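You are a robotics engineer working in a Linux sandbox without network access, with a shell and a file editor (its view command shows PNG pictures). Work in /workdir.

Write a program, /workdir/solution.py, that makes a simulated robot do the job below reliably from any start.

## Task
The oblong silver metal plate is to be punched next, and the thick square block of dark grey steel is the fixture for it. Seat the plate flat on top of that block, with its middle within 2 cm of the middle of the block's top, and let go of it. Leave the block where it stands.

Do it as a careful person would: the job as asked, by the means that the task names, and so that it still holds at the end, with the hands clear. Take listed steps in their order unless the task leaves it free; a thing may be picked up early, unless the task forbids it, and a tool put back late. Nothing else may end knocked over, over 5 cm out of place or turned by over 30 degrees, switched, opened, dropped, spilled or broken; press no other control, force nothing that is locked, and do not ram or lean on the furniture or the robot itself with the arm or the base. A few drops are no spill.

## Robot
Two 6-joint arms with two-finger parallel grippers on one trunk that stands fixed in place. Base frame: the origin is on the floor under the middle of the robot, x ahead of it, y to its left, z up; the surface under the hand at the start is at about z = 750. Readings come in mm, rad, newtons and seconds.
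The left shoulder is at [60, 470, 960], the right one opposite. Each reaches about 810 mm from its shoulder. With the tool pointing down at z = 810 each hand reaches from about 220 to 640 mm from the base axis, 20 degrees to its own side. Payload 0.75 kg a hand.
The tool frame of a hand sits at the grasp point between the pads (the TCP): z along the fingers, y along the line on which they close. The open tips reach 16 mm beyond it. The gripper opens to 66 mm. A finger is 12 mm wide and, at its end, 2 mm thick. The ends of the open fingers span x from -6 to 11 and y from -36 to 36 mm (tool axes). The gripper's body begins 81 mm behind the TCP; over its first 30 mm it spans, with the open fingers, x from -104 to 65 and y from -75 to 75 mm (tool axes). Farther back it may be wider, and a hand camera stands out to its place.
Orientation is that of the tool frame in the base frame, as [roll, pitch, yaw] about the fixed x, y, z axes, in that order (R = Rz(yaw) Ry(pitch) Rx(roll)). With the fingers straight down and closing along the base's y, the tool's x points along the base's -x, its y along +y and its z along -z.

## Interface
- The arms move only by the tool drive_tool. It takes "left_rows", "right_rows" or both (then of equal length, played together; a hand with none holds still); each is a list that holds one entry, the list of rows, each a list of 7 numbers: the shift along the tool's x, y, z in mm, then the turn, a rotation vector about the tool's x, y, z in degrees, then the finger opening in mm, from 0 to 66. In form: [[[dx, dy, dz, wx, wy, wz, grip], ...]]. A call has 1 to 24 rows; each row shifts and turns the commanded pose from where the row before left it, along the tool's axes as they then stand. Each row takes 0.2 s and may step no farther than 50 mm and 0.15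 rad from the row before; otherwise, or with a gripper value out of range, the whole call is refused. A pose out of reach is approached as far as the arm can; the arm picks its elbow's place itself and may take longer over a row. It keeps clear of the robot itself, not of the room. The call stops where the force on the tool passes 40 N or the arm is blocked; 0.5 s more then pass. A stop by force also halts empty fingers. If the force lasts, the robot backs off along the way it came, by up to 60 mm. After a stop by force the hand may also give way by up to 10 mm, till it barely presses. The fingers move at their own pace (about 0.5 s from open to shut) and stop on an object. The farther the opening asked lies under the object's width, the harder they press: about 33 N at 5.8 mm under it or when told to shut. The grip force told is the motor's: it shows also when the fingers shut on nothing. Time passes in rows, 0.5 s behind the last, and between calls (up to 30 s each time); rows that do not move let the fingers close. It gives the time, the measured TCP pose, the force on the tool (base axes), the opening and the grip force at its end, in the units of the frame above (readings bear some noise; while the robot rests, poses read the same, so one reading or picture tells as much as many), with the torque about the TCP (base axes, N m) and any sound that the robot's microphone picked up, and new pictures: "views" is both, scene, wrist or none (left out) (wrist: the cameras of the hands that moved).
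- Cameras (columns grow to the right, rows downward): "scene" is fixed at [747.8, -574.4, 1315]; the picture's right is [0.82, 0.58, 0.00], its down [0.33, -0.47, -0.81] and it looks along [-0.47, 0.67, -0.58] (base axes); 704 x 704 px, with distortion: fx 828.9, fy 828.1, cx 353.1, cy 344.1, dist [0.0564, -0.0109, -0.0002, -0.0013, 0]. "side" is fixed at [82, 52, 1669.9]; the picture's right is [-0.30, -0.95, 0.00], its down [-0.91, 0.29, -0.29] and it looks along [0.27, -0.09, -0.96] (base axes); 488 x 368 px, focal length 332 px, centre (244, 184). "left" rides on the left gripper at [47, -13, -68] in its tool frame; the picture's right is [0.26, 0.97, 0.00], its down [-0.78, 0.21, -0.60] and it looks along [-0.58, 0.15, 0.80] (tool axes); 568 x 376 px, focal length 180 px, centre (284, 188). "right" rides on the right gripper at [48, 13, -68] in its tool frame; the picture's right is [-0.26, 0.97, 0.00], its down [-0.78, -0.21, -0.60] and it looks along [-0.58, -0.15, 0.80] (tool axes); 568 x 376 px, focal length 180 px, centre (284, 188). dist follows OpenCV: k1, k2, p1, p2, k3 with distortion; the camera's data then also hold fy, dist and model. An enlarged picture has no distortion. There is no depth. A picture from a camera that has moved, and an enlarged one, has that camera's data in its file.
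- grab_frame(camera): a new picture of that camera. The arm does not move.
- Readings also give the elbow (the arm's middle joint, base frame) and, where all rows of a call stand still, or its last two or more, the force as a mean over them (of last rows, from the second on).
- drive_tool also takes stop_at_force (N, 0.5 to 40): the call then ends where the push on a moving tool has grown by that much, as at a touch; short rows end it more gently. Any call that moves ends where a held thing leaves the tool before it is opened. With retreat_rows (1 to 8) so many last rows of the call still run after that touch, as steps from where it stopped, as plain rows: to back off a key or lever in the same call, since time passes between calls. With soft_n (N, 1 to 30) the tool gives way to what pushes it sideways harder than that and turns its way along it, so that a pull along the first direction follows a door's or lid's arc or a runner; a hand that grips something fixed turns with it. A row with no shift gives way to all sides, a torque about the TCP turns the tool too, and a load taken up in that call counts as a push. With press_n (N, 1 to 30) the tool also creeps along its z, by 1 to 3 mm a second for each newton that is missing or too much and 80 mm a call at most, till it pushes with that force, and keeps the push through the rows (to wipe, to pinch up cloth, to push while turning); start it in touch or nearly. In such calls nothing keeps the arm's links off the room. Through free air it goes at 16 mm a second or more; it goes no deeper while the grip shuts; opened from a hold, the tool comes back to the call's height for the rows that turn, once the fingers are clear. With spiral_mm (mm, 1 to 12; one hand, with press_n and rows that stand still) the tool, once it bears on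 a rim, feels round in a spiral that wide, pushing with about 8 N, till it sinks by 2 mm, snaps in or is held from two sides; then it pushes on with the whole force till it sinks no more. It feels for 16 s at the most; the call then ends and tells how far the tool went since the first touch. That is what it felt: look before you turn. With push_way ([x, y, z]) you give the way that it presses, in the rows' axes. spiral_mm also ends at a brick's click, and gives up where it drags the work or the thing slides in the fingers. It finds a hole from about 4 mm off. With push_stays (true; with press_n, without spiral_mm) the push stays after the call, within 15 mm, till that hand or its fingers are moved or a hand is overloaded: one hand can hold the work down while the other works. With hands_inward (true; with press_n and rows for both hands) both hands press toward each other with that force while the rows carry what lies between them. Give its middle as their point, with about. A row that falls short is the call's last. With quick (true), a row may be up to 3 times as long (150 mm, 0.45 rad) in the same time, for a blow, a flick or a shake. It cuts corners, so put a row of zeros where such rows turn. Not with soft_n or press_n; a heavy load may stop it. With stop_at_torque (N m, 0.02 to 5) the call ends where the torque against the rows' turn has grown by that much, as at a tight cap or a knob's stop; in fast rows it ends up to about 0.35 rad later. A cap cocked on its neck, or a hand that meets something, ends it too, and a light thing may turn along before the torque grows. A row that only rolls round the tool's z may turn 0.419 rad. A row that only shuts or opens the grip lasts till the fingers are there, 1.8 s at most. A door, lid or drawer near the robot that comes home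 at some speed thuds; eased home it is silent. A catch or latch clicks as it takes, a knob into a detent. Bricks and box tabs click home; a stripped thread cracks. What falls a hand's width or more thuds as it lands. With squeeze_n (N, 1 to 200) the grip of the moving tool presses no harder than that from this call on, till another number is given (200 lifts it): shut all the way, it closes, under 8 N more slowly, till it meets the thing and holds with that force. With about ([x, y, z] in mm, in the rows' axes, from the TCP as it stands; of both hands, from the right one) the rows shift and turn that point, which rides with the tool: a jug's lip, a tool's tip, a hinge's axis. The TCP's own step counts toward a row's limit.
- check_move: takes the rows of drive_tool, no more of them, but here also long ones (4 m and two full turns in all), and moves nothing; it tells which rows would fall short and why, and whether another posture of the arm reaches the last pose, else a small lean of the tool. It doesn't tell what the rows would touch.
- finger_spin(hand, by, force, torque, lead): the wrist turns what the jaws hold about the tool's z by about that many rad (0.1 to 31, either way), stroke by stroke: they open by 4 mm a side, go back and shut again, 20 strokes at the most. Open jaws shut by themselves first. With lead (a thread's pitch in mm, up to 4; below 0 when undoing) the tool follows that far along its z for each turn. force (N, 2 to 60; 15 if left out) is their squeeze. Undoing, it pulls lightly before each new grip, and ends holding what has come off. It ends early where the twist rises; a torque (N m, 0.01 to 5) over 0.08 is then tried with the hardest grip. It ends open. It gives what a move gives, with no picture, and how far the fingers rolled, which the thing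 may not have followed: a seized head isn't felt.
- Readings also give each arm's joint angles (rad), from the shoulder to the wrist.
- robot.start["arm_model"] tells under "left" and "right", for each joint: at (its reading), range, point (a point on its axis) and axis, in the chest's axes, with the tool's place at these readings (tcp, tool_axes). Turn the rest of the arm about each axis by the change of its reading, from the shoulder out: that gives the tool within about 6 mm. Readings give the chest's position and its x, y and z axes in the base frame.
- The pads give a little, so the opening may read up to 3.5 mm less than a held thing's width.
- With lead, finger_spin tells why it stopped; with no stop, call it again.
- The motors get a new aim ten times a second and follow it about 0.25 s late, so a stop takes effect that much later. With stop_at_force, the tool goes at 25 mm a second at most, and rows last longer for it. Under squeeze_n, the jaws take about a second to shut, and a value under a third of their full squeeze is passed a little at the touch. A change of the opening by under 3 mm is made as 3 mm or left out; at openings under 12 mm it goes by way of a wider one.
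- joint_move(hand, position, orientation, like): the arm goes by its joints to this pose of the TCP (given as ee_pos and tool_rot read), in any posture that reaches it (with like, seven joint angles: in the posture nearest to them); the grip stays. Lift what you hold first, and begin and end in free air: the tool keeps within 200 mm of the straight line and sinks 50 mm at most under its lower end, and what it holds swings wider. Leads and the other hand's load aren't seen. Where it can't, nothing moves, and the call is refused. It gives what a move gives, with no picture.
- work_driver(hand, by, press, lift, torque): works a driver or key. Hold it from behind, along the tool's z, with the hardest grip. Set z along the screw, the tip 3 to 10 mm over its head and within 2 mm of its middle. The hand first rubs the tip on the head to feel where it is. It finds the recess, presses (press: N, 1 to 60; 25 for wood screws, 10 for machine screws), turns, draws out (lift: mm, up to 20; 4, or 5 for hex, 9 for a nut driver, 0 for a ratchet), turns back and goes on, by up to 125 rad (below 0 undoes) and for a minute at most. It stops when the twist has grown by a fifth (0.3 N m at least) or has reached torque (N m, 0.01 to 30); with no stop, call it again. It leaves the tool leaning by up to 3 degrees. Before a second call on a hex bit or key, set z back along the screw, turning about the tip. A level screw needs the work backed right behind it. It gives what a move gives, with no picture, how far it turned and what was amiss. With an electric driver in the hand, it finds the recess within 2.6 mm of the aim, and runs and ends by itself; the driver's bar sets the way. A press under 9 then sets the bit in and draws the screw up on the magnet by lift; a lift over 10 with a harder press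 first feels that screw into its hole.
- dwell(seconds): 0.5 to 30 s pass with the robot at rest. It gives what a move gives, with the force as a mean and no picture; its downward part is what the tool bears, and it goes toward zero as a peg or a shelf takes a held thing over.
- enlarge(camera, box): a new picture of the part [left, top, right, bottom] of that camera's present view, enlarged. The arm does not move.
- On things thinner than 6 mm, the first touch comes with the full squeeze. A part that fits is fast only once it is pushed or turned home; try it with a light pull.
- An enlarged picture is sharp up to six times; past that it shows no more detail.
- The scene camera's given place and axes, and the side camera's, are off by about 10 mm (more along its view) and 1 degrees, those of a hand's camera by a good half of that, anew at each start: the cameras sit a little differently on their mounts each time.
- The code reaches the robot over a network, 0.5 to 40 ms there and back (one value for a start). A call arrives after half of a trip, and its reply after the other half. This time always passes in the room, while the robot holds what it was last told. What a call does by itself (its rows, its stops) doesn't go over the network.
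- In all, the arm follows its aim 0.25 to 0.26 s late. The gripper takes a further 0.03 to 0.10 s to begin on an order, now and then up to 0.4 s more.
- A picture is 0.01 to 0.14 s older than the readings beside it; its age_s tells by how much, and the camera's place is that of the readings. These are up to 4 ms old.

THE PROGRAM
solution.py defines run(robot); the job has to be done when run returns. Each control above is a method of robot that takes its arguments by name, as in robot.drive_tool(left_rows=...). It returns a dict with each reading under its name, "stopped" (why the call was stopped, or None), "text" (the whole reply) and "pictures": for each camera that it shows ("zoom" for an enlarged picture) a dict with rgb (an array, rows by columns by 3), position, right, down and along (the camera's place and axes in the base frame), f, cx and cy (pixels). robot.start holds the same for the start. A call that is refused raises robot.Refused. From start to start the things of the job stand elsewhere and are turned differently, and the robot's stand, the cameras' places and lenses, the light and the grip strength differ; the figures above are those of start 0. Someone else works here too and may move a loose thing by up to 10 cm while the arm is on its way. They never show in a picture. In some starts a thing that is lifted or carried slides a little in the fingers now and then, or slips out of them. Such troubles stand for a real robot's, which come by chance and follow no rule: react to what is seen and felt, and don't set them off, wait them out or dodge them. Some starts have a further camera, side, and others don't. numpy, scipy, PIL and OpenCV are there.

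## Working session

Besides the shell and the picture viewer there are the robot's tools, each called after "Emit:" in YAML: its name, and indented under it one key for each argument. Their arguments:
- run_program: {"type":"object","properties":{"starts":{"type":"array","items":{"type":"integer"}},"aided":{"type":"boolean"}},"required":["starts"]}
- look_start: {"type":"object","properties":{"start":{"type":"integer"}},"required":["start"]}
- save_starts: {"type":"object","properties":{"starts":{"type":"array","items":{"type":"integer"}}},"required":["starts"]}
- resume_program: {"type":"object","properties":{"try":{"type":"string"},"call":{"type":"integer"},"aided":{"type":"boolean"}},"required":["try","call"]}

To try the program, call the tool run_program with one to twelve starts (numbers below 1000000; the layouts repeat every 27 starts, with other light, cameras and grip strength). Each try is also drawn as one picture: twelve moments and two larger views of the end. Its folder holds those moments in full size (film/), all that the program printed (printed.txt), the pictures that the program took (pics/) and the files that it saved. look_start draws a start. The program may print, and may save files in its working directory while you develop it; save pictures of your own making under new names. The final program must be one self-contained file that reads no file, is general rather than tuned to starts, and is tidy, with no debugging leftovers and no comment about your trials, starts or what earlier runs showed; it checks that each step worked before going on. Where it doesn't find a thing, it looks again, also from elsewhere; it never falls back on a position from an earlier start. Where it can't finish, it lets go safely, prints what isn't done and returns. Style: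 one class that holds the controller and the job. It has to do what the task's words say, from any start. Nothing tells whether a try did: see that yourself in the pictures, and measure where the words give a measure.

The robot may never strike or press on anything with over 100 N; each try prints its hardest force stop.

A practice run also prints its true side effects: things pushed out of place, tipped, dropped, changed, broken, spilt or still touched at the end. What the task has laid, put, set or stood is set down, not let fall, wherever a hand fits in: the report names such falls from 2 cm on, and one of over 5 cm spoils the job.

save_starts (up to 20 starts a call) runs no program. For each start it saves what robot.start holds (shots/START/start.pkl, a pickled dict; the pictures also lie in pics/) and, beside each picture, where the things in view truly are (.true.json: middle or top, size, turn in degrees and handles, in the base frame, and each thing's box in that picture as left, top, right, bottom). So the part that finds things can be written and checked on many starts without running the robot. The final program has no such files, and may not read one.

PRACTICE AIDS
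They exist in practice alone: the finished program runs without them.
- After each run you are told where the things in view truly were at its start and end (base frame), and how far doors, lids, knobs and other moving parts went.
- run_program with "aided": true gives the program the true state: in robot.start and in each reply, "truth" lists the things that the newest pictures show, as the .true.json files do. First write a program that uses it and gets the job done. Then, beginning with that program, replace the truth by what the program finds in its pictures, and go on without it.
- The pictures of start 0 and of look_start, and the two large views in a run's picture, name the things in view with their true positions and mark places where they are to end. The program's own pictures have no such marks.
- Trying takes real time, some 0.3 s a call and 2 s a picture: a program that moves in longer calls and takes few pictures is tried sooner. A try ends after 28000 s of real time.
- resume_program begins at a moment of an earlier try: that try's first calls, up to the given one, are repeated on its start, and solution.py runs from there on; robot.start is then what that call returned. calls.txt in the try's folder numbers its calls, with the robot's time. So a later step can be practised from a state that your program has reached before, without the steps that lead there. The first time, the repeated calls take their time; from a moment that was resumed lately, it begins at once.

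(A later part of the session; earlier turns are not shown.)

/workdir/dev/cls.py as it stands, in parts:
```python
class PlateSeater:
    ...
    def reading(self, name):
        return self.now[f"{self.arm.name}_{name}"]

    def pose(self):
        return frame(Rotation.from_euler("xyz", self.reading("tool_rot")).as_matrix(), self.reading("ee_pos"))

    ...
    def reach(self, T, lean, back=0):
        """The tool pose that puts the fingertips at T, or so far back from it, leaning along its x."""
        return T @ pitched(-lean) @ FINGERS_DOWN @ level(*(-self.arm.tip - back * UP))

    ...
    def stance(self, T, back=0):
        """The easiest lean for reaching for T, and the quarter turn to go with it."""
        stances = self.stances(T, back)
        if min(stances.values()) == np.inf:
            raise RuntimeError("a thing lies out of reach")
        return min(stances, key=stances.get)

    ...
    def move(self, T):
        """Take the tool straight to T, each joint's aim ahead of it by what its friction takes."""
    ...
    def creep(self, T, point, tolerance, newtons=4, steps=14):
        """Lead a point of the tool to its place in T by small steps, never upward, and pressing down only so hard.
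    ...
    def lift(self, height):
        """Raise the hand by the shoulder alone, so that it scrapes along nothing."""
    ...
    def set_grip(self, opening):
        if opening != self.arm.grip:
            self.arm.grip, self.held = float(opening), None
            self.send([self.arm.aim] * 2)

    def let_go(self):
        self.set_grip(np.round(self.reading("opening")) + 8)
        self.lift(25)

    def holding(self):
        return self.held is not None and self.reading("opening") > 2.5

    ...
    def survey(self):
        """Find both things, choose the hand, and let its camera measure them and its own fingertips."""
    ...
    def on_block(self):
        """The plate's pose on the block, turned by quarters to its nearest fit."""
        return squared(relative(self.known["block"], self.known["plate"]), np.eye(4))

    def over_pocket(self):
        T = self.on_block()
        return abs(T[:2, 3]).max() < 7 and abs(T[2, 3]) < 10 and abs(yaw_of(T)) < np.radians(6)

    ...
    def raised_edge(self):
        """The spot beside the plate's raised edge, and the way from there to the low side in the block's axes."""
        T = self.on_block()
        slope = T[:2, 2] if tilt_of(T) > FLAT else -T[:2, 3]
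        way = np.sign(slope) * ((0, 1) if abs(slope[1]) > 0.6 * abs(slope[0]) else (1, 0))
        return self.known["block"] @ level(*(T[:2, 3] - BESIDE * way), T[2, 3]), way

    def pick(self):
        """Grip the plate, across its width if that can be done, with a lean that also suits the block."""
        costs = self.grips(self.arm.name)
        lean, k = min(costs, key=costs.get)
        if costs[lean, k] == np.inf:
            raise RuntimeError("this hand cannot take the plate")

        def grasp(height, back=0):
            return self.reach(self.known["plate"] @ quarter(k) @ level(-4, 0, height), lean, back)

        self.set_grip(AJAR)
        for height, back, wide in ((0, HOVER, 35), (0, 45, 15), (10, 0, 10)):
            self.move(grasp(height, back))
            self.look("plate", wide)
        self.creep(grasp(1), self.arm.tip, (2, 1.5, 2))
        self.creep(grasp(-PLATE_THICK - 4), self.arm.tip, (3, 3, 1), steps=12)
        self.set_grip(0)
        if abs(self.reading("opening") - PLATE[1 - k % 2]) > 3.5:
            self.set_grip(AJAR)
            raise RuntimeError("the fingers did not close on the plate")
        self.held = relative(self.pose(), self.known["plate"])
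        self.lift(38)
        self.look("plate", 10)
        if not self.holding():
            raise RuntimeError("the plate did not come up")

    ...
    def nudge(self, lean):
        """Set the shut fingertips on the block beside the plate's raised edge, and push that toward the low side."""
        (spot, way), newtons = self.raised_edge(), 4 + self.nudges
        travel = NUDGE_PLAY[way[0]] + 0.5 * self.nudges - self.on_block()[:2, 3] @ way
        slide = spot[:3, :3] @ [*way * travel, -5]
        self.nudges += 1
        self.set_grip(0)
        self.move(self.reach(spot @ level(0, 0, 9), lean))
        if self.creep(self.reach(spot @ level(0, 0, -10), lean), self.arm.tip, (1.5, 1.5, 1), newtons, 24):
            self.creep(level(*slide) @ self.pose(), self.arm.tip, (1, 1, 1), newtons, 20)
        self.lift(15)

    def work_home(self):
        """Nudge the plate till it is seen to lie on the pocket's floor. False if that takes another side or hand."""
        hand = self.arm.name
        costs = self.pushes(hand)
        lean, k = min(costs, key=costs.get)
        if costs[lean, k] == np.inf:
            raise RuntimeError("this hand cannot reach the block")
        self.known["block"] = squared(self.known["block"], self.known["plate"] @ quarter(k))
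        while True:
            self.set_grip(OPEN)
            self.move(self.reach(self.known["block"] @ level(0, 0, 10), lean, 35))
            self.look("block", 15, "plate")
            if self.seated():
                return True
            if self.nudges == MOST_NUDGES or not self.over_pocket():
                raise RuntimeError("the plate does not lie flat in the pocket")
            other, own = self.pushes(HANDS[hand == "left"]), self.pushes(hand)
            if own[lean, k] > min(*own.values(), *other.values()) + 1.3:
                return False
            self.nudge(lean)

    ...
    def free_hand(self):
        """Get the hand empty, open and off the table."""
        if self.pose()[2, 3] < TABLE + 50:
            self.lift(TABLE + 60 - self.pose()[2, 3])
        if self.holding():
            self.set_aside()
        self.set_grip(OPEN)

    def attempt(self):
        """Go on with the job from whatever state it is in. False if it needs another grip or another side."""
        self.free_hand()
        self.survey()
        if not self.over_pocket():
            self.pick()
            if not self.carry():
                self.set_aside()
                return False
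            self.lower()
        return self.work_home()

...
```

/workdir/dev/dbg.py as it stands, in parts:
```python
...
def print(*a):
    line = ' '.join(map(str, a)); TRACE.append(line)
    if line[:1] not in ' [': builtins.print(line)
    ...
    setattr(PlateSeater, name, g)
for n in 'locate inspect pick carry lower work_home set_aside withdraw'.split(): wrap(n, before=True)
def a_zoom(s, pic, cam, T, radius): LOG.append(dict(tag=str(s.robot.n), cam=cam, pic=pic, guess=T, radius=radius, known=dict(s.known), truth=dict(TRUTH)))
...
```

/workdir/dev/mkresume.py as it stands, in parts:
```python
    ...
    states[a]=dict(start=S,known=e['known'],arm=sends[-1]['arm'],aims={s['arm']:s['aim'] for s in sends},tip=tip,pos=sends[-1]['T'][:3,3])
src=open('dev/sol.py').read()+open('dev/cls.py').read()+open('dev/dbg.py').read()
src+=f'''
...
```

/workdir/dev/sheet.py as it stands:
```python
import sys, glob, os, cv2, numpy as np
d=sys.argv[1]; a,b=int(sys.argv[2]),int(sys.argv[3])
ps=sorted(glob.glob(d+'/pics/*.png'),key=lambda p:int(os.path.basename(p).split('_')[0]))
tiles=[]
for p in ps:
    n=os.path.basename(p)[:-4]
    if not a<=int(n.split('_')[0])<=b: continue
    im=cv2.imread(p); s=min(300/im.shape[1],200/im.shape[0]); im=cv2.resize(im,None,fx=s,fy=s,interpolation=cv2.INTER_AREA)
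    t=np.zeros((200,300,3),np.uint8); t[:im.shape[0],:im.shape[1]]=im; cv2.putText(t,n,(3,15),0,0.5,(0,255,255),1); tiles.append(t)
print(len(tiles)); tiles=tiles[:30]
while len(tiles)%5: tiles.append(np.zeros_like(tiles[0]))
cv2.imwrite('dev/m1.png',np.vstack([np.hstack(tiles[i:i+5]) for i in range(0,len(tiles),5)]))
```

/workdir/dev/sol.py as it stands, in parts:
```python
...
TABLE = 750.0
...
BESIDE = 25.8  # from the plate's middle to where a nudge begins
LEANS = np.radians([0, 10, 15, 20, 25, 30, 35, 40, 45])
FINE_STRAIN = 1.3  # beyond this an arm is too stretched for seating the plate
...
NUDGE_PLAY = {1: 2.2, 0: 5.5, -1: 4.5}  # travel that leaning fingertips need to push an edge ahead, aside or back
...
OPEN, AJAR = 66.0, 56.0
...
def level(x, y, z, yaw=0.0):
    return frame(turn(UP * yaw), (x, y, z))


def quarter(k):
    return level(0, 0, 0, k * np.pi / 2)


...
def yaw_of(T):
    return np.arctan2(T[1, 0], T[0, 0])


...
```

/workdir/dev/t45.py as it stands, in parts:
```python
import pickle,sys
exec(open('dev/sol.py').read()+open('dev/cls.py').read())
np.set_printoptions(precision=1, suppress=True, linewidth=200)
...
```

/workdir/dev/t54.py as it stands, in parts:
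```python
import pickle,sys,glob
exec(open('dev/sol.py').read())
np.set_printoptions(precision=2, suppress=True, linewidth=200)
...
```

```bash
cd /workdir; for d in runs/051_start125 runs/051_start134 runs/051_start129 runs/040_start54; do echo "=== $d"; grep -n -A12 "== pick" $d/trace.txt | grep -v "see#.*plate P.*TRUE.*xx" | grep "creep\|grip\|Setback\|tip\|free" | cut -c1-230 | head -24; done
```

```text
=== runs/051_start125
14-  grip 56.0 56.1 0.0
21-    free 5.7 steps -1.7/-2.6/4.2 -2.0/-3.0/3.9 -1.5/-1.0/4.9
22-  creep 3 False left [-0.3  1.1 -1.6] [-0.1  0.2  0.2] F [-9.9, 0.2, 4.8]
23-    free 5.7 steps -1.9/-3.2/5.0 -1.9/-1.7/4.3 -2.0/-0.5/6.3 -1.5/-0.1/11.3
24-  creep 4 True left [-0.4 -1.1 -5.6] [0.1 0.7 0.1] F [-8.1, 1.9, 11.4]
25-  grip 0 39.4 33.1
38-  grip 56.0 55.8 0.1
45-    free 4.7 steps -1.7/-2.0/6.3 -1.2/-2.1/5.6 -1.4/-1.4/5.5 -1.5/-2.3/4.4 -0.7/0.5/2.0 -1.0/-0.4/2.8 -0.7/-0.2/5.2
46-  creep 7 False left [ 0.6 -1.5 -1. ] [-0.1  0.2 -0.1] F [-4.4, 1.0, 5.2]
47-    free 4.7 steps -1.5/-1.2/4.6 -1.7/-0.9/6.1 -1.3/-1.7/5.1 -1.6/-0.7/5.1 -1.6/-0.3/8.2 -0.6/0.0/10.4
48-  creep 6 True left [-0.  -0.3 -5.8] [-0.2 -0.  -0. ] F [-1.0, 1.7, 10.4]
49-  grip 0 39.4 32.9
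=== runs/051_start134
14-  grip 56.0 56.0 0.0
21-    free 4.5 steps -1.8/-2.0/4.0 -1.8/-0.2/4.3 -1.7/-0.8/4.6 -1.7/-5.6/3.0
22-  creep 4 False left [ 1.2 -0.9  0.1] [ 0.4 -0.6 -0.1] F [8.1, 4.2, 2.8]
23-    free 4.5 steps -2.0/-0.1/3.3 -2.0/-2.3/5.0 -1.6/-0.1/4.7 -1.6/0.4/5.0 -1.5/-1.0/5.2 -1.5/-0.1/4.6 -1.6/-0.1/5.3 -1.4/0.0/6.7 -1.0/0.0/5.7 -1.3/0.1/6.2 -1.2/0.1/6.4 -1.1/0.0/7.6 -0.7/-0.1/7.2
24-  creep 13 True left [-1.   0.4 -6.2] [ 0.1  0.1 -0. ] F [11.8, 6.4, 6.8]
25-  grip 0 39.4 27.6
38-  grip 56.0 56.0 0.1
45-    free 4.5 steps -1.9/-2.1/5.1 -1.5/-1.1/4.4 -1.7/-2.3/5.5
46-  creep 3 False left [-0.4  0.5 -0.8] [-0.  -0.1 -0. ] F [-16.0, 16.9, 5.5]
47-    free 4.5 steps -1.4/-0.6/2.9 -2.0/-0.2/4.3 -1.7/-0.8/4.8 -1.6/-2.6/5.8 -1.3/-0.1/5.6 -1.4/0.0/7.1 -0.9/-0.0/7.8 -0.7/0.0/10.0
48-  creep 8 True left [-1.  -0.1 -5.9] [0.2 0.1 0.3] F [-17.9, 16.2, 10.2]
49-  grip 0 39.4 28.0
=== runs/051_start129
14-  grip 56.0 56.0 0.0
21-    free 4.9 steps -1.7/0.3/5.5 -1.5/-2.0/5.4 -1.6/-2.6/5.9
22-  creep 3 False left [ 0.2 -0.4 -1.9] [-0.1  0.  -0.2] F [-19.5, -10.3, 6.8]
23-    free 4.9 steps -1.4/-0.1/6.0 -1.4/-1.7/4.5 -1.8/-0.1/4.3 -1.9/-1.0/4.1 -1.9/-1.1/4.6 -1.8/-1.0/6.0 -1.4/-0.2/6.4 -1.2/0.0/9.3
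24-  creep 8 True left [-0.4  0.5 -6.2] [-0.1  0.2  0.3] F [-5.0, -3.1, 9.6]
25-  grip 0 39.4 29.1
=== runs/040_start54
16-  grip 56.0 55.9 0.0
23-    free 6.1 steps -1.7/-2.0/4.9 -2.0/0.1/5.4 -1.9/-2.5/4.4 -2.0/-2.0/3.9 -2.0/-1.0/4.8 -1.6/-1.9/5.7
24-  creep 6 False left [-0.2 -0.7 -0.7] [ 0.2 -0.2 -0. ] F [-5.3, -2.1, 5.8]
25-    free 6.1 steps -1.8/-1.3/5.6 -1.8/-2.4/6.4 -1.6/-0.1/8.7 -0.9/0.1/5.9 -1.7/-0.2/8.0 -1.1/-0.1/8.9 -0.8/0.1/4.0 -1.9/-0.0/4.6 -1.9/0.0/7.2 -1.3/-0.0/2.9 -2.0/-0.0/8.3 -1.0/0.0/10.6
26-  creep 12 True left [-0.8  0.8 -6.3] [-0.2  0.1 -0.1] F [13.7, 6.6, 10.3]
27-  grip 0 39.6 24.5
39-  grip 56.0 55.5 0.1
46-    free 4.6 steps -1.7/-1.0/4.2 -1.8/-1.6/4.1 -1.8/0.2/4.6 -1.7/-2.1/3.9 -1.9/-0.2/4.7 -1.6/-4.3/4.5
47-  creep 6 False left [ 1.3 -0.5 -0.3] [ 0.5 -0.6 -0.1] F [-15.5, -7.9, 4.7]
48-    free 4.6 steps -1.7/-1.4/5.6 -1.4/-0.1/5.5 -1.4/-2.0/4.9 -1.6/-0.3/9.0
49-  creep 4 True left [-0.8  0.  -6. ] [ 0.2 -0.   0. ] F [-9.0, -4.0, 9.2]
50-  grip 0 39.2 24.9
60-  grip 56.0 55.9 0.2
67-    free 4.5 steps -1.7/-0.9/4.9 -1.6/-0.8/4.9 -1.6/-2.4/4.6 -1.7/-1.9/4.4 -1.7/0.5/5.4 -1.4/-0.2/4.5 -1.7/-1.9/6.1
68-  creep 7 False left [-0.6  0.6 -1.8] [ 0.2  0.3 -0.1] F [-2.0, 0.0, 6.1]
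69-    free 4.5 steps -1.2/-0.7/5.2 -1.5/-0.7/4.5 -1.7/-1.3/4.5 -1.7/-2.3/5.4 -1.4/-0.3/8.1 -0.6/0.0/9.1
70-  creep 6 True left [ 0.6  0.  -6. ] [ 0.  -0.1  0. ] F [-5.1, -2.2, 9.3]
71-  grip 0 39.6 24.8
81-  grip 56.0 55.9 0.0
88-    free 4.6 steps -1.7/0.3/5.8 -1.3/-1.3/4.1 -1.8/-0.7/4.0 -1.9/-1.6/4.9 -1.6/-2.1/4.3 -1.3/-0.7/5.4 -0.9/-1.8/5.5
89-  creep 7 False left [-0.3 -0.9  0.3] [ 0.1 -0.1 -0.2] F [-7.2, -4.0, 5.7]
90-    free 4.6 steps -1.4/-0.5/4.8 -1.6/-2.7/6.4 -1.2/0.6/5.0 -1.6/-0.5/5.5 -1.4/-0.1/6.9 -1.0/0.0/6.1 -1.2/-0.1/7.3 -0.9/0.1/7.5 -0.8/-0.2/6.7 -1.0/0.1/6.6 -1.1/-0.0/7.0 -1.0/0.1/6.1
91-  creep 12 False left [-0.9  0.7 -6. ] [ 0.1  0.2 -0. ] F [-1.4, -0.8, 6.2]
92-  grip 0 39.2 24.9
```

```bash
cd /workdir; python3 dev/sheet.py runs/050_start125 5 50; cp dev/m1.png dev/m2.png;  python3 dev/sheet.py runs/050_start128 5 130; awk '{printf "%s:%s%s ", $1,$2,substr($4,1,1)}' runs/050_start128/calls.txt | head -c 1500
```

```text
14
34
1:0.1g 2:2.2e 3:2.3g 4:4.6e 5:10.3d 6:14.2d 7:14.2g 8:14.4e 9:18.9d 10:18.9g 11:19.1e 12:21.4d 13:22.8d 14:22.8e 15:24.4d 16:24.5e 17:25.9d 18:25.9e 19:26.7d 20:27.5d 21:28.2d 22:28.9d 23:29.7d 24:30.4d 25:31.2d 26:31.9d 27:32.7d 28:33.4d 29:34.2d 30:34.9d 31:35.6d 32:36.8d 33:37.7d 34:38.5d 35:38.5e 36:42.6d 37:43.9d 38:45.6d 39:51.0d 40:51.9d 41:56.5d 42:56.5g 43:56.7e 44:56.9e 45:57.0e 46:57.1e 47:57.2e 48:57.3e 49:58.8d 50:58.8g 51:59.0e 52:61.7d 53:63.5d 54:63.5e 55:65.1d 56:65.2e 57:66.4d 58:69.0d 59:69.0g 60:69.2e 61:70.9d 62:70.9g 63:71.1e 64:74.0d 65:78.2d 66:78.2e 67:79.8d 68:79.8e 69:81.2d 70:81.2e 71:82.0d 72:82.7d 73:83.5d 74:84.2d 75:85.0d 76:85.7d 77:86.4d 78:87.2d 79:88.5d 80:89.9d 81:90.8d 82:91.5d 83:92.5d 84:97.1d 85:97.1g 86:97.2e 87:98.9d 88:98.9g 89:99.0e 90:101.1d 91:105.7d 92:105.7e 93:107.1d 94:107.1e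 95:108.5d 96:108.5e 97:109.3d 98:110.0d 99:110.8d 100:111.5d 101:112.2d 102:113.0d 103:113.7d 104:114.5d 105:115.2d 106:116.2d 107:116.9d 108:117.6d 109:118.4d 110:119.9d 111:120.9d 112:120.9e 113:125.5d 114:125.5e 115:127.2d 116:127.2e 117:128.3d 118:129.0d 119:129.8d 120:130.5d 121:131.2d 122:132.0d 123:132.7d 124:133.5d 125:134.2d 126:134.2e 127:135.3d 128:136.0d 129:136.8d 130:136.8e 131:137.9d 132:138.6d 133:139.4d 134:140.1d 135:140.8d 136:141.6d 137:142.3d 138:143.1d 139:143.8d 140:144.6d 141:145.3d 142:145.3e 143:146.6d 144:147.6d 145:148.8d 146:149.9d 147:150.0e 148:151.5d 149:155.9d 
```

View /workdir/dev/m2.png

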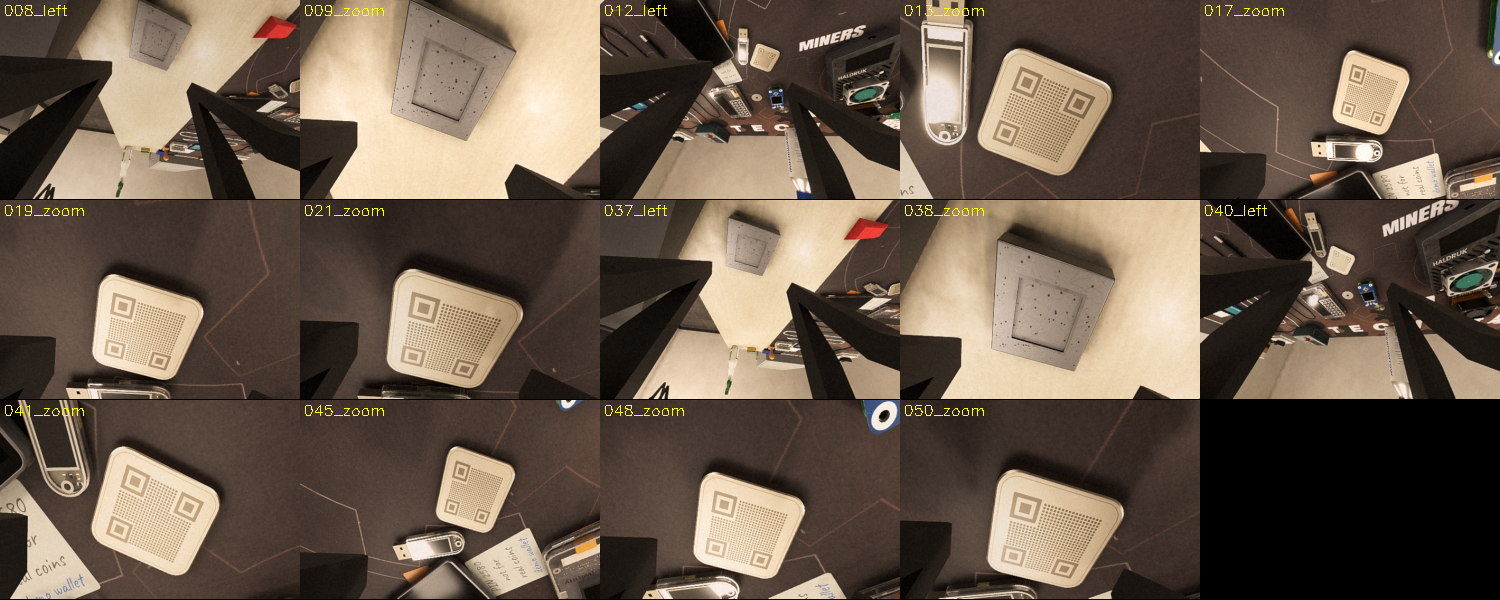

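View /workdir/dev/m1.png

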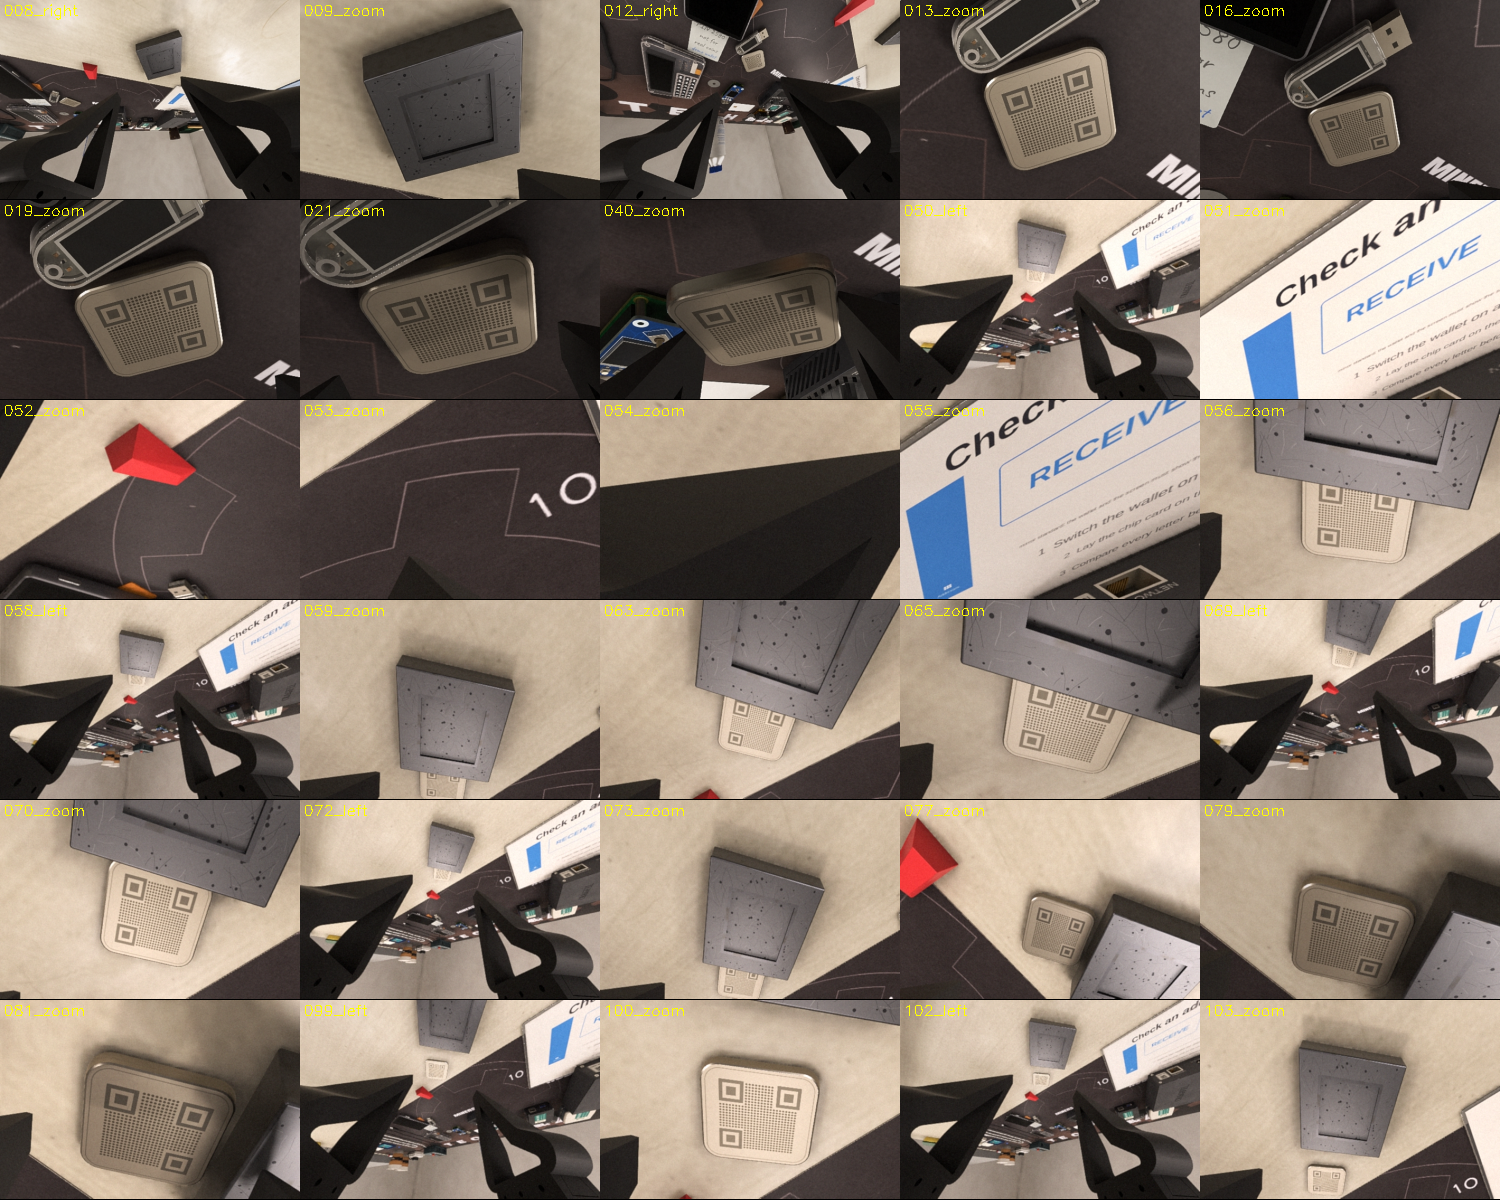

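```bash
cd /workdir; cat > solution.py <<'E'
import numpy as np
def run(robot):
    s = robot.start
    print({k: s[k] for k in ('left_ee_pos', 'left_tool_rot', 'left_ft_force', 'left_opening')})
    def tr(o):
        for t in o.get('truth', []):
            if 'plate' in t['name'] and 'tray' not in t['name'] or 'dongle' in t['name']: print('   ', t['name'], t['centre'], t['yaw'], t.get('tilt'))
    o = robot.grab_frame(camera='left'); tr(o)
    o = robot.enlarge(camera='left', box=[140, 90, 430, 282])
    for g in (50, 46, 42, 38, 34, 0):
        o = robot.drive_tool(left_rows=[[[0, 0, 0, 0, 0, 0, g]] * 2], views='wrist')
        print(g, o['stopped'], o['left_ee_pos'], o['left_ft_force'], o['left_opening'], o['left_finger_force']); tr(o)
E
```

```text
(no output)
```

Emit:
resume_program:
  try: "050_start125"
  call: 27
  aided: true

```text
start 125: the program ran to its end; ended at 43 s after 8 calls; force stops 1, the hardest at 40 N; side effects: plate blank is still touched; picture: runs/052_start125/film.png
truly, at the start (base frame, mm): oblong blank backup plate middle [482.0, 343.0, 753.0], turned -172.0 degrees; punching block seat top [252.0, 151.0, 767.0], turned 34.0 degrees; steel punching block middle [252.0, 151.0, 760.0], turned -56.0 degrees; cased miner fan middle [436.0, 499.0, 784.0], turned to 0.0 degrees (shut 0.0, open 360.0); cased miner middle [426.0, 479.0, 772.0], turned -120.0 degrees; laminated guide board middle [161.0, 557.0, 752.0], turned -135.0 degrees; red display wedge middle [338.0, 289.0, 759.0], turned -135.0 degrees; black computer lid middle [380.0, 635.0, 774.0], turned -135.0 degrees; grey node computer middle [244.0, 657.0, 772.0], turned -137.0 degrees; black mini computer middle [380.0, 635.0, 762.0], turned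 -135.0 degrees; bare miner board fan middle [473.0, 597.0, 779.0], turned to 0.0 degrees (shut 0.0, open 360.0); bare miner board middle [459.0, 582.0, 769.0], turned -122.0 degrees; black server memory card middle [410.0, 665.0, 755.0], turned 135.0 degrees; clear usb dongle middle [484.0, 305.0, 755.0], turned 114.0 degrees; blue signer board middle [545.0, 420.0, 759.0], turned -136.0 degrees; white chip card middle [540.0, 538.0, 751.0], turned -126.0 degrees
truly, at the end (base frame, mm): oblong blank backup plate middle [482.0, 343.0, 753.0], turned -172.0 degrees; punching block seat top [252.0, 151.0, 767.0], turned 34.0 degrees; clear usb dongle middle [484.0, 305.0, 755.0], turned 114.0 degrees; orange opening pick middle [481.0, 264.0, 751.0], turned -139.0 degrees; handwritten note card middle [547.0, 295.0, 751.0], turned -131.0 degrees; blue signer board middle [545.0, 420.0, 759.0], turned -136.0 degrees; plain washer middle [577.0, 382.0, 752.0], turned -135.0 degrees; black touchscreen wallet middle [497.0, 233.0, 756.0], turned -124.0 degrees; wallet on key middle [599.0, 347.0, 766.0], slid to -0.0 (shut 0.0, open 1.0); touchscreen wallet side button middle [452.0, 229.0, 757.0], slid to -0.0 (shut 0.0, open 0.0); wallet f key middle [607.0, 355.0, 766.0], slid to -0.0 (shut 0.0, open 1.0); wallet ok key middle [607.0, 340.0, 766.0], slid to -0.0 (shut 0.0, open 1.0); grey signer memory card middle [566.0, 439.0, 755.0], turned 134.0 degrees; wallet delete key middle [614.0, 348.0, 766.0], slid to -0.0 (shut 0.0, open 1.0); wallet e key middle [614.0, 363.0, 766.0], slid to -0.0 (shut 0.0, open 1.0); wallet down key middle [615.0, 333.0, 766.0], slid to -0.0 (shut 0.0, open 1.0)
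truly, parts that move: cased miner fan turns from 0 (shut) to 360 (open) degrees: 0 at the start, 0 to 0 on the way, 0 at the end; bare miner board fan turns from 0 (shut) to 360 (open) degrees: 0 at the start, 0 to 0 on the way, 0 at the end; wallet on key slides from 0 (shut) to 1 (open) mm: -0 at the start, -0 to -0 on the way, -0 at the end; wallet ok key slides from 0 (shut) to 1 (open) mm: -0 at the start, -0 to -0 on the way, -0 at the end; wallet down key slides from 0 (shut) to 1 (open) mm: -0 at the start, -0 to -0 on the way, -0 at the end; wallet f key slides from 0 (shut) to 1 (open) mm: -0 at the start, -0 to -0 on the way, -0 at the end; wallet delete key slides from 0 (shut) to 1 (open) mm: -0 at the start, -0 to -0 on the way, -0 at the end; wallet e key slides from 0 (shut) to 1 (open) mm: -0 at the start, -0 to -0 on the way, -0 at the end
{'left_ee_pos': [479.1, 342.2, 766.9], 'left_tool_rot': [3.117, 0.318, 1.642], 'left_ft_force': [-2.3, -0.4, -0.2], 'left_opening': 50.0}
    oblong blank backup plate [482.0, 343.0, 753.0] -172.0 0
    clear usb dongle [484.0, 305.0, 755.0] 114.0 90
50 None [479.1, 342.2, 766.9] [-1.1, -0.1, 0.3] 50.0 0.1
    oblong blank backup plate [482.0, 343.0, 753.0] -172.0 0
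    clear usb dongle [484.0, 305.0, 755.0] 114.0 90
46 None [479.1, 341.8, 767.0] [0.9, -0.4, 1.0] 45.9 0.1
    oblong blank backup plate [482.0, 343.0, 753.0] -172.0 0
    clear usb dongle [484.0, 305.0, 755.0] 114.0 90
42 None [478.9, 342.3, 766.8] [0.6, 0.0, -0.3] 41.8 0.1
    oblong blank backup plate [482.0, 343.0, 753.0] -172.0 0
    clear usb dongle [484.0, 305.0, 755.0] 114.0 90
38 None [478.7, 341.6, 767.1] [0.2, -0.5, 0.0] 39.8 9.1
    oblong blank backup plate [482.0, 342.0, 753.0] -172.0 0
    clear usb dongle [484.0, 305.0, 755.0] 114.0 90
34 None [478.8, 342.3, 766.9] [1.3, 0.1, -0.4] 39.4 31.0
    oblong blank backup plate [482.0, 343.0, 753.0] -172.0 0
    clear usb dongle [484.0, 305.0, 755.0] 114.0 90
0 None [478.8, 342.3, 766.9] [1.2, 0.4, 1.1] 39.4 31.0
    oblong blank backup plate [482.0, 343.0, 753.0] -172.0 0
    clear usb dongle [484.0, 305.0, 755.0] 114.0 90
```

```bash
cd /workdir; cat > solution.py <<'E'
import numpy as np
def run(robot):
    s = robot.start
    print({k: s[k] for k in ('left_ee_pos', 'left_tool_rot', 'left_ft_force', 'left_ft_torque', 'left_opening', 'left_joint angles')})
    for g in (56, 53, 50, 46, 42, 0):
        o = robot.drive_tool(left_rows=[[[0, 0, 0, 0, 0, 0, g]] * 2])
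        print(g, o['stopped'], o['left_ee_pos'], o['left_ft_force'], o['left_opening'], o['left_finger_force'])
E
```

```text
(no output)
```

Emit:
resume_program:
  try: "050_start125"
  call: 26
  aided: true

```text
start 125: the program ran to its end; ended at 42 s after 6 calls; force stops 0; side effects: plate blank is still touched; picture: runs/053_start125/film.png
truly, at the start (base frame, mm): oblong blank backup plate middle [482.0, 343.0, 753.0], turned -172.0 degrees; punching block seat top [252.0, 151.0, 767.0], turned 34.0 degrees; steel punching block middle [252.0, 151.0, 760.0], turned -56.0 degrees; cased miner fan middle [436.0, 499.0, 784.0], turned to 0.0 degrees (shut 0.0, open 360.0); cased miner middle [426.0, 479.0, 772.0], turned -120.0 degrees; laminated guide board middle [161.0, 557.0, 752.0], turned -135.0 degrees; red display wedge middle [338.0, 289.0, 759.0], turned -135.0 degrees; black computer lid middle [380.0, 635.0, 774.0], turned -135.0 degrees; grey node computer middle [244.0, 657.0, 772.0], turned -137.0 degrees; black mini computer middle [380.0, 635.0, 762.0], turned -135.0 degrees; bare miner board fan middle [473.0, 597.0, 779.0], turned to 0.0 degrees (shut 0.0, open 360.0); bare miner board middle [459.0, 582.0, 769.0], turned -122.0 degrees; black server memory card middle [410.0, 665.0, 755.0], turned 135.0 degrees; clear usb dongle middle [484.0, 305.0, 755.0], turned 114.0 degrees; blue signer board middle [545.0, 420.0, 759.0], turned -136.0 degrees; white chip card middle [540.0, 538.0, 751.0], turned -126.0 degrees
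truly, at the end (base frame, mm): oblong blank backup plate middle [483.0, 343.0, 753.0], turned -172.0 degrees; punching block seat top [252.0, 151.0, 767.0], turned 34.0 degrees; clear usb dongle middle [484.0, 305.0, 755.0], turned 114.0 degrees; orange opening pick middle [481.0, 264.0, 751.0], turned -139.0 degrees; handwritten note card middle [547.0, 295.0, 751.0], turned -131.0 degrees; blue signer board middle [545.0, 420.0, 759.0], turned -136.0 degrees; plain washer middle [577.0, 382.0, 752.0], turned -135.0 degrees; black touchscreen wallet middle [497.0, 233.0, 756.0], turned -124.0 degrees; wallet on key middle [599.0, 347.0, 766.0], slid to -0.0 (shut 0.0, open 1.0); wallet ok key middle [607.0, 340.0, 766.0], slid to -0.0 (shut 0.0, open 1.0); wallet f key middle [607.0, 355.0, 766.0], slid to -0.0 (shut 0.0, open 1.0); grey signer memory card middle [566.0, 439.0, 755.0], turned 134.0 degrees; wallet delete key middle [614.0, 348.0, 766.0], slid to -0.0 (shut 0.0, open 1.0); wallet down key middle [615.0, 333.0, 766.0], slid to -0.0 (shut 0.0, open 1.0); wallet e key middle [614.0, 363.0, 766.0], slid to -0.0 (shut 0.0, open 1.0); wallet up key middle [622.0, 340.0, 766.0], slid to -0.0 (shut 0.0, open 1.0)
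truly, parts that move: cased miner fan turns from 0 (shut) to 360 (open) degrees: 0 at the start, 0 to 0 on the way, 0 at the end; bare miner board fan turns from 0 (shut) to 360 (open) degrees: 0 at the start, 0 to 0 on the way, 0 at the end; wallet on key slides from 0 (shut) to 1 (open) mm: -0 at the start, -0 to -0 on the way, -0 at the end; wallet ok key slides from 0 (shut) to 1 (open) mm: -0 at the start, -0 to -0 on the way, -0 at the end; wallet down key slides from 0 (shut) to 1 (open) mm: -0 at the start, -0 to -0 on the way, -0 at the end; wallet f key slides from 0 (shut) to 1 (open) mm: -0 at the start, -0 to -0 on the way, -0 at the end; wallet delete key slides from 0 (shut) to 1 (open) mm: -0 at the start, -0 to -0 on the way, -0 at the end; wallet e key slides from 0 (shut) to 1 (open) mm: -0 at the start, -0 to -0 on the way, -0 at the end
{'left_ee_pos': [478.8, 341.6, 766.8], 'left_tool_rot': [3.117, 0.316, 1.639], 'left_ft_force': [-10.7, 1.5, 11.5], 'left_ft_torque': [-0.06, 0.75, -0.17], 'left_opening': 56.8, 'left_joint angles': [0.162, 0.578, 0.0, 1.827, 0.482, 0.695, -1.703]}
56 None [478.9, 341.6, 766.7] [-9.0, 1.7, 12.7] 57.1 3.3
53 None [478.7, 341.6, 766.6] [-9.4, 3.1, 14.2] 54.4 5.1
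50 None [478.3, 341.5, 766.5] [-9.7, 3.2, 15.5] 51.3 5.3
46 None [477.9, 341.1, 766.8] [-15.1, 3.8, 15.2] 48.3 6.2
42 None [477.6, 340.9, 766.7] [-15.2, 2.8, 14.7] 44.2 6.2
0 None [480.4, 340.8, 767.0] [-13.1, 2.3, 9.6] 39.4 33.3
```

```bash
cd /workdir; python3 - <<'E'
import re
c = open('dev/cls.py').read()
c = c.replace('''    def let_go(self):
        self.set_grip(np.round(self.reading("opening")) + 8)
        self.lift(25)
''', '''    def let_go(self, rise=25):
        self.set_grip(min(np.round(self.reading("opening")) + 8, OPEN))
        self.lift(rise)

    def stroke(self, spot, lean, slide, newtons):
        """Set the shut fingertips down at the spot and draw them along, pressing so hard."""
        self.set_grip(0)
        self.move(self.reach(spot @ level(0, 0, 9), lean))
        if self.creep(self.reach(spot @ level(0, 0, -10), lean), self.arm.tip, (1.5, 1.5, 1), newtons, 24):
            self.creep(level(*slide, -5) @ self.pose(), self.arm.tip, (1, 1, 1), newtons, 18 + int(np.hypot(*slide) / 2))
        self.lift(15)
''')
old = c[c.index('        (spot, way), newtons = self.raised_edge(), 4 + self.nudges'):c.index('    def work_home')]
c = c.replace(old, '''        spot, way = self.raised_edge()
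        travel = NUDGE_PLAY[way[0]] + 0.5 * self.nudges - self.on_block()[:2, 3] @ way
        self.nudges += 1
        self.stroke(spot, lean, spot[:2, :2] @ way * travel, 3 + self.nudges)

''')
c = c.replace('''    def pick(self):
''', '''    def hemmed_in(self):
        """Whether the plate lies so close beside the block that a finger could be wedged between them."""
        place = self.on_block()[:3, 3]
        return abs(place[:2]).max() < ELBOW_ROOM and place[2] < -3

    def draw_clear(self):
        """Slide the plate away from the block's side, with the fingertips on top of it."""
        place = self.on_block()[:3, 3]
        way = np.sign(place) * np.eye(3)[abs(place[:2]).argmax()]
        away, plate = self.known["block"][:2, :3] @ way, self.known["plate"]
        spot = level(*plate[:2, 3] + 6 * away, plate[2, 3], yaw_of(plate))
        lean, k = self.stance(spot)
        self.move(self.reach(spot @ quarter(k), lean, 60))
        self.stroke(spot @ quarter(k), lean, away * (ELBOW_ROOM + 12 - place @ way), 6)
        self.free_hand()

    def pick(self):
''')
c = c.replace('''        if self.pose()[2, 3] < TABLE + 50:
            self.lift(TABLE + 60 - self.pose()[2, 3])
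        if self.holding():
''', '''        if self.pose()[2, 3] < TABLE + 50:
            (self.lift if self.holding() else self.let_go)(TABLE + 60 - self.pose()[2, 3])
        if self.holding():
''')
c = c.replace('''        self.survey()
        if not self.over_pocket():
''', '''        self.survey()
        if self.hemmed_in():
            self.draw_clear()
            self.survey()
        if not self.over_pocket():
''')
c = c.replace('ELBOW_ROOM', 'FINGER_ROOM')
open('dev/cls.py', 'w').write(c)
s = open('dev/sol.py').read()
s = s.replace('''LEANS = np.radians([0, 10''', '''FINGER_ROOM = 78.0  # from the block's middle to the plate's, where any grip clears the block
LEANS = np.radians([0, 10''')
open('dev/sol.py', 'w').write(s)
d = open('dev/dbg.py').read()
d = d.replace("'locate inspect pick carry lower work_home set_aside withdraw'", "'locate inspect draw_clear pick carry lower work_home set_aside withdraw'")
open('dev/dbg.py', 'w').write(d)
E
diff dev/cls_v048.py dev/cls.py; cat dev/sol.py dev/cls.py dev/dbg.py > solution.py; python3 -c "import solution"
```

```text
183,185c183,193
<     def let_go(self):
<         self.set_grip(np.round(self.reading("opening")) + 8)
<         self.lift(25)
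---
>     def let_go(self, rise=25):
>         self.set_grip(min(np.round(self.reading("opening")) + 8, OPEN))
>         self.lift(rise)
> 
>     def stroke(self, spot, lean, slide, newtons):
>         """Set the shut fingertips down at the spot and draw them along, pressing so hard."""
>         self.set_grip(0)
>         self.move(self.reach(spot @ level(0, 0, 9), lean))
>         if self.creep(self.reach(spot @ level(0, 0, -10), lean), self.arm.tip, (1.5, 1.5, 1), newtons, 24):
>             self.creep(level(*slide, -5) @ self.pose(), self.arm.tip, (1, 1, 1), newtons, 18 + int(np.hypot(*slide) / 2))
>         self.lift(15)
347a356,371
>     def hemmed_in(self):
>         """Whether the plate lies so close beside the block that a finger could be wedged between them."""
>         place = self.on_block()[:3, 3]
>         return abs(place[:2]).max() < FINGER_ROOM and place[2] < -3
> 
>     def draw_clear(self):
>         """Slide the plate away from the block's side, with the fingertips on top of it."""
>         place = self.on_block()[:3, 3]
>         way = np.sign(place) * np.eye(3)[abs(place[:2]).argmax()]
>         away, plate = self.known["block"][:2, :3] @ way, self.known["plate"]
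>         spot = level(*plate[:2, 3] + 6 * away, plate[2, 3], yaw_of(plate))
>         lean, k = self.stance(spot)
>         self.move(self.reach(spot @ quarter(k), lean, 60))
>         self.stroke(spot @ quarter(k), lean, away * (FINGER_ROOM + 12 - place @ way), 6)
>         self.free_hand()
> 
413c437
<         (spot, way), newtons = self.raised_edge(), 4 + self.nudges
---
>         spot, way = self.raised_edge()
415d438
<         slide = spot[:3, :3] @ [*way * travel, -5]
417,421c440
<         self.set_grip(0)
<         self.move(self.reach(spot @ level(0, 0, 9), lean))
<         if self.creep(self.reach(spot @ level(0, 0, -10), lean), self.arm.tip, (1.5, 1.5, 1), newtons, 24):
<             self.creep(level(*slide) @ self.pose(), self.arm.tip, (1, 1, 1), newtons, 20)
<         self.lift(15)
---
>         self.stroke(spot, lean, spot[:2, :2] @ way * travel, 3 + self.nudges)
463c482
<             self.lift(TABLE + 60 - self.pose()[2, 3])
---
>             (self.lift if self.holding() else self.let_go)(TABLE + 60 - self.pose()[2, 3])
471a491,493
>         if self.hemmed_in():
>             self.draw_clear()
>             self.survey()
```

Emit:
resume_program:
  try: "050_start128"
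  call: 38
  aided: true

```text
start 128: the program ran to its end; ended at 292 s after 253 calls; force stops 0; side effects: none; picture: runs/054_start128/film.png
truly, at the start (base frame, mm): oblong blank backup plate middle [583.0, -98.0, 753.0], turned 143.0 degrees; punching block seat top [367.0, 87.0, 767.0], turned 127.0 degrees; black touchscreen wallet middle [516.0, -187.0, 756.0], turned -169.0 degrees; round power plug middle [510.0, -285.0, 755.0], turned 90.0 degrees; touchscreen wallet side button middle [481.0, -157.0, 757.0], slid to -0.0 (shut 0.0, open 0.0); orange opening pick middle [527.0, -154.0, 751.0], turned 176.0 degrees; clear usb dongle middle [558.0, -127.0, 755.0], turned 69.0 degrees; handwritten note card middle [595.0, -179.0, 751.0], turned -176.0 degrees; steel punching block middle [367.0, 87.0, 760.0], turned 37.0 degrees; round power lead middle [622.0, -331.0, 753.0]; red display wedge middle [444.0, -35.0, 759.0], turned -180.0 degrees; clear keypad wallet middle [684.0, -208.0, 759.0], turned -178.0 degrees; signer select button middle [659.0, -88.0, 769.0], slid to -0.0 (shut 0.0, open 0.0); plain washer middle [678.0, -137.0, 752.0], turned 180.0 degrees; white charging plug middle [511.0, -485.0, 754.0], turned 90.0 degrees; cased miner reset button middle [606.0, 0.0, 778.0], slid to -0.0 (shut 0.0, open 1.0)
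truly, at the end (base frame, mm): oblong blank backup plate middle [369.0, 89.0, 770.0], turned 127.0 degrees; punching block seat top [369.0, 89.0, 767.0], turned 127.0 degrees; white charging plug middle [511.0, -485.0, 754.0], turned 90.0 degrees; chip card reader middle [500.0, -566.0, 771.0], turned -180.0 degrees; automatic centre punch middle [533.0, 545.0, 758.0], turned 180.0 degrees; rubber stamp middle [460.0, -680.0, 790.0], turned -90.0 degrees; round power plug middle [510.0, -285.0, 755.0], turned 90.0 degrees; white charging lead middle [622.0, -439.0, 753.0]; laminated guide board middle [507.0, 280.0, 752.0], turned 180.0 degrees; spare washer middle [609.0, 584.0, 754.0], turned -95.0 degrees; teal chip card middle [620.0, -580.0, 753.0], turned 180.0 degrees; blue card tray middle [620.0, -580.0, 756.0], turned -180.0 degrees; microfibre cloth middle [316.0, 719.0, 753.0], its own corners [[145.0, 883.0, 753.0], [154.0, 559.0, 754.0], [477.0, 562.0, 754.0], [468.0, 885.0, 755.0]], 100% lying open; grey plate tray middle [640.0, 485.0, 757.0], turned 180.0 degrees; spare washer middle [609.0, 616.0, 754.0], turned -146.0 degrees; round power lead middle [622.0, -331.0, 753.0]
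truly, parts that move: touchscreen wallet side button slides from 0 (shut) to 0 (open) mm: -0 at the start, -0 to -0 on the way, -0 at the end; signer select button slides from 0 (shut) to 0 (open) mm: -0 at the start, -0 to -0 on the way, -0 at the end; cased miner reset button slides from 0 (shut) to 1 (open) mm: -0 at the start, -0 to -0 on the way, -0 at the end; cased miner page button slides from 0 (shut) to 1 (open) mm: -0 at the start, -0 to -0 on the way, -0 at the end; cased miner fan turns from 0 (shut) to 360 (open) degrees: 0 at the start, 0 to 0 on the way, 0 at the end; signer a key slides from 0 (shut) to 0 (open) mm: -0 at the start, -0 to -0 on the way, -0 at the end; signer b key slides from 0 (shut) to 0 (open) mm: -0 at the start, -0 to -0 on the way, -0 at the end
resumed with ['arm_model', 'chest axes', 'chest position', 'left_ee_pos', 'left_elbow', 'left_finger_force', 'left_ft_force', 'left_ft_torque', 'left_joint angles', 'left_opening', 'left_tool_rot', 'pictures', "right joints allow a turn about the tool's z of", 'right_ee_pos', 'right_elbow', 'right_finger_force', 'right_ft_force', 'right_ft_torque', 'right_joint angles', 'right_opening', 'right_tool_rot', 'stopped', 'text', 'time', 'truth']
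Setback: the hand fell short of its place.
Setback: the hand fell short of its place.
Setback: the arm was stopped: stopped in row 1 (left hand): the held thing left the tool; the commanded pose is now the measured one.
Setback: the arm was stopped: stopped in row 2 (right hand): the held thing left the tool; the commanded pose is now the measured one.
Setback: the arm was stopped: stopped in row 1 (right hand): the held thing left the tool; the commanded pose is now the measured one.
The plate is seated in the block.
calls 250 time 291.9
```

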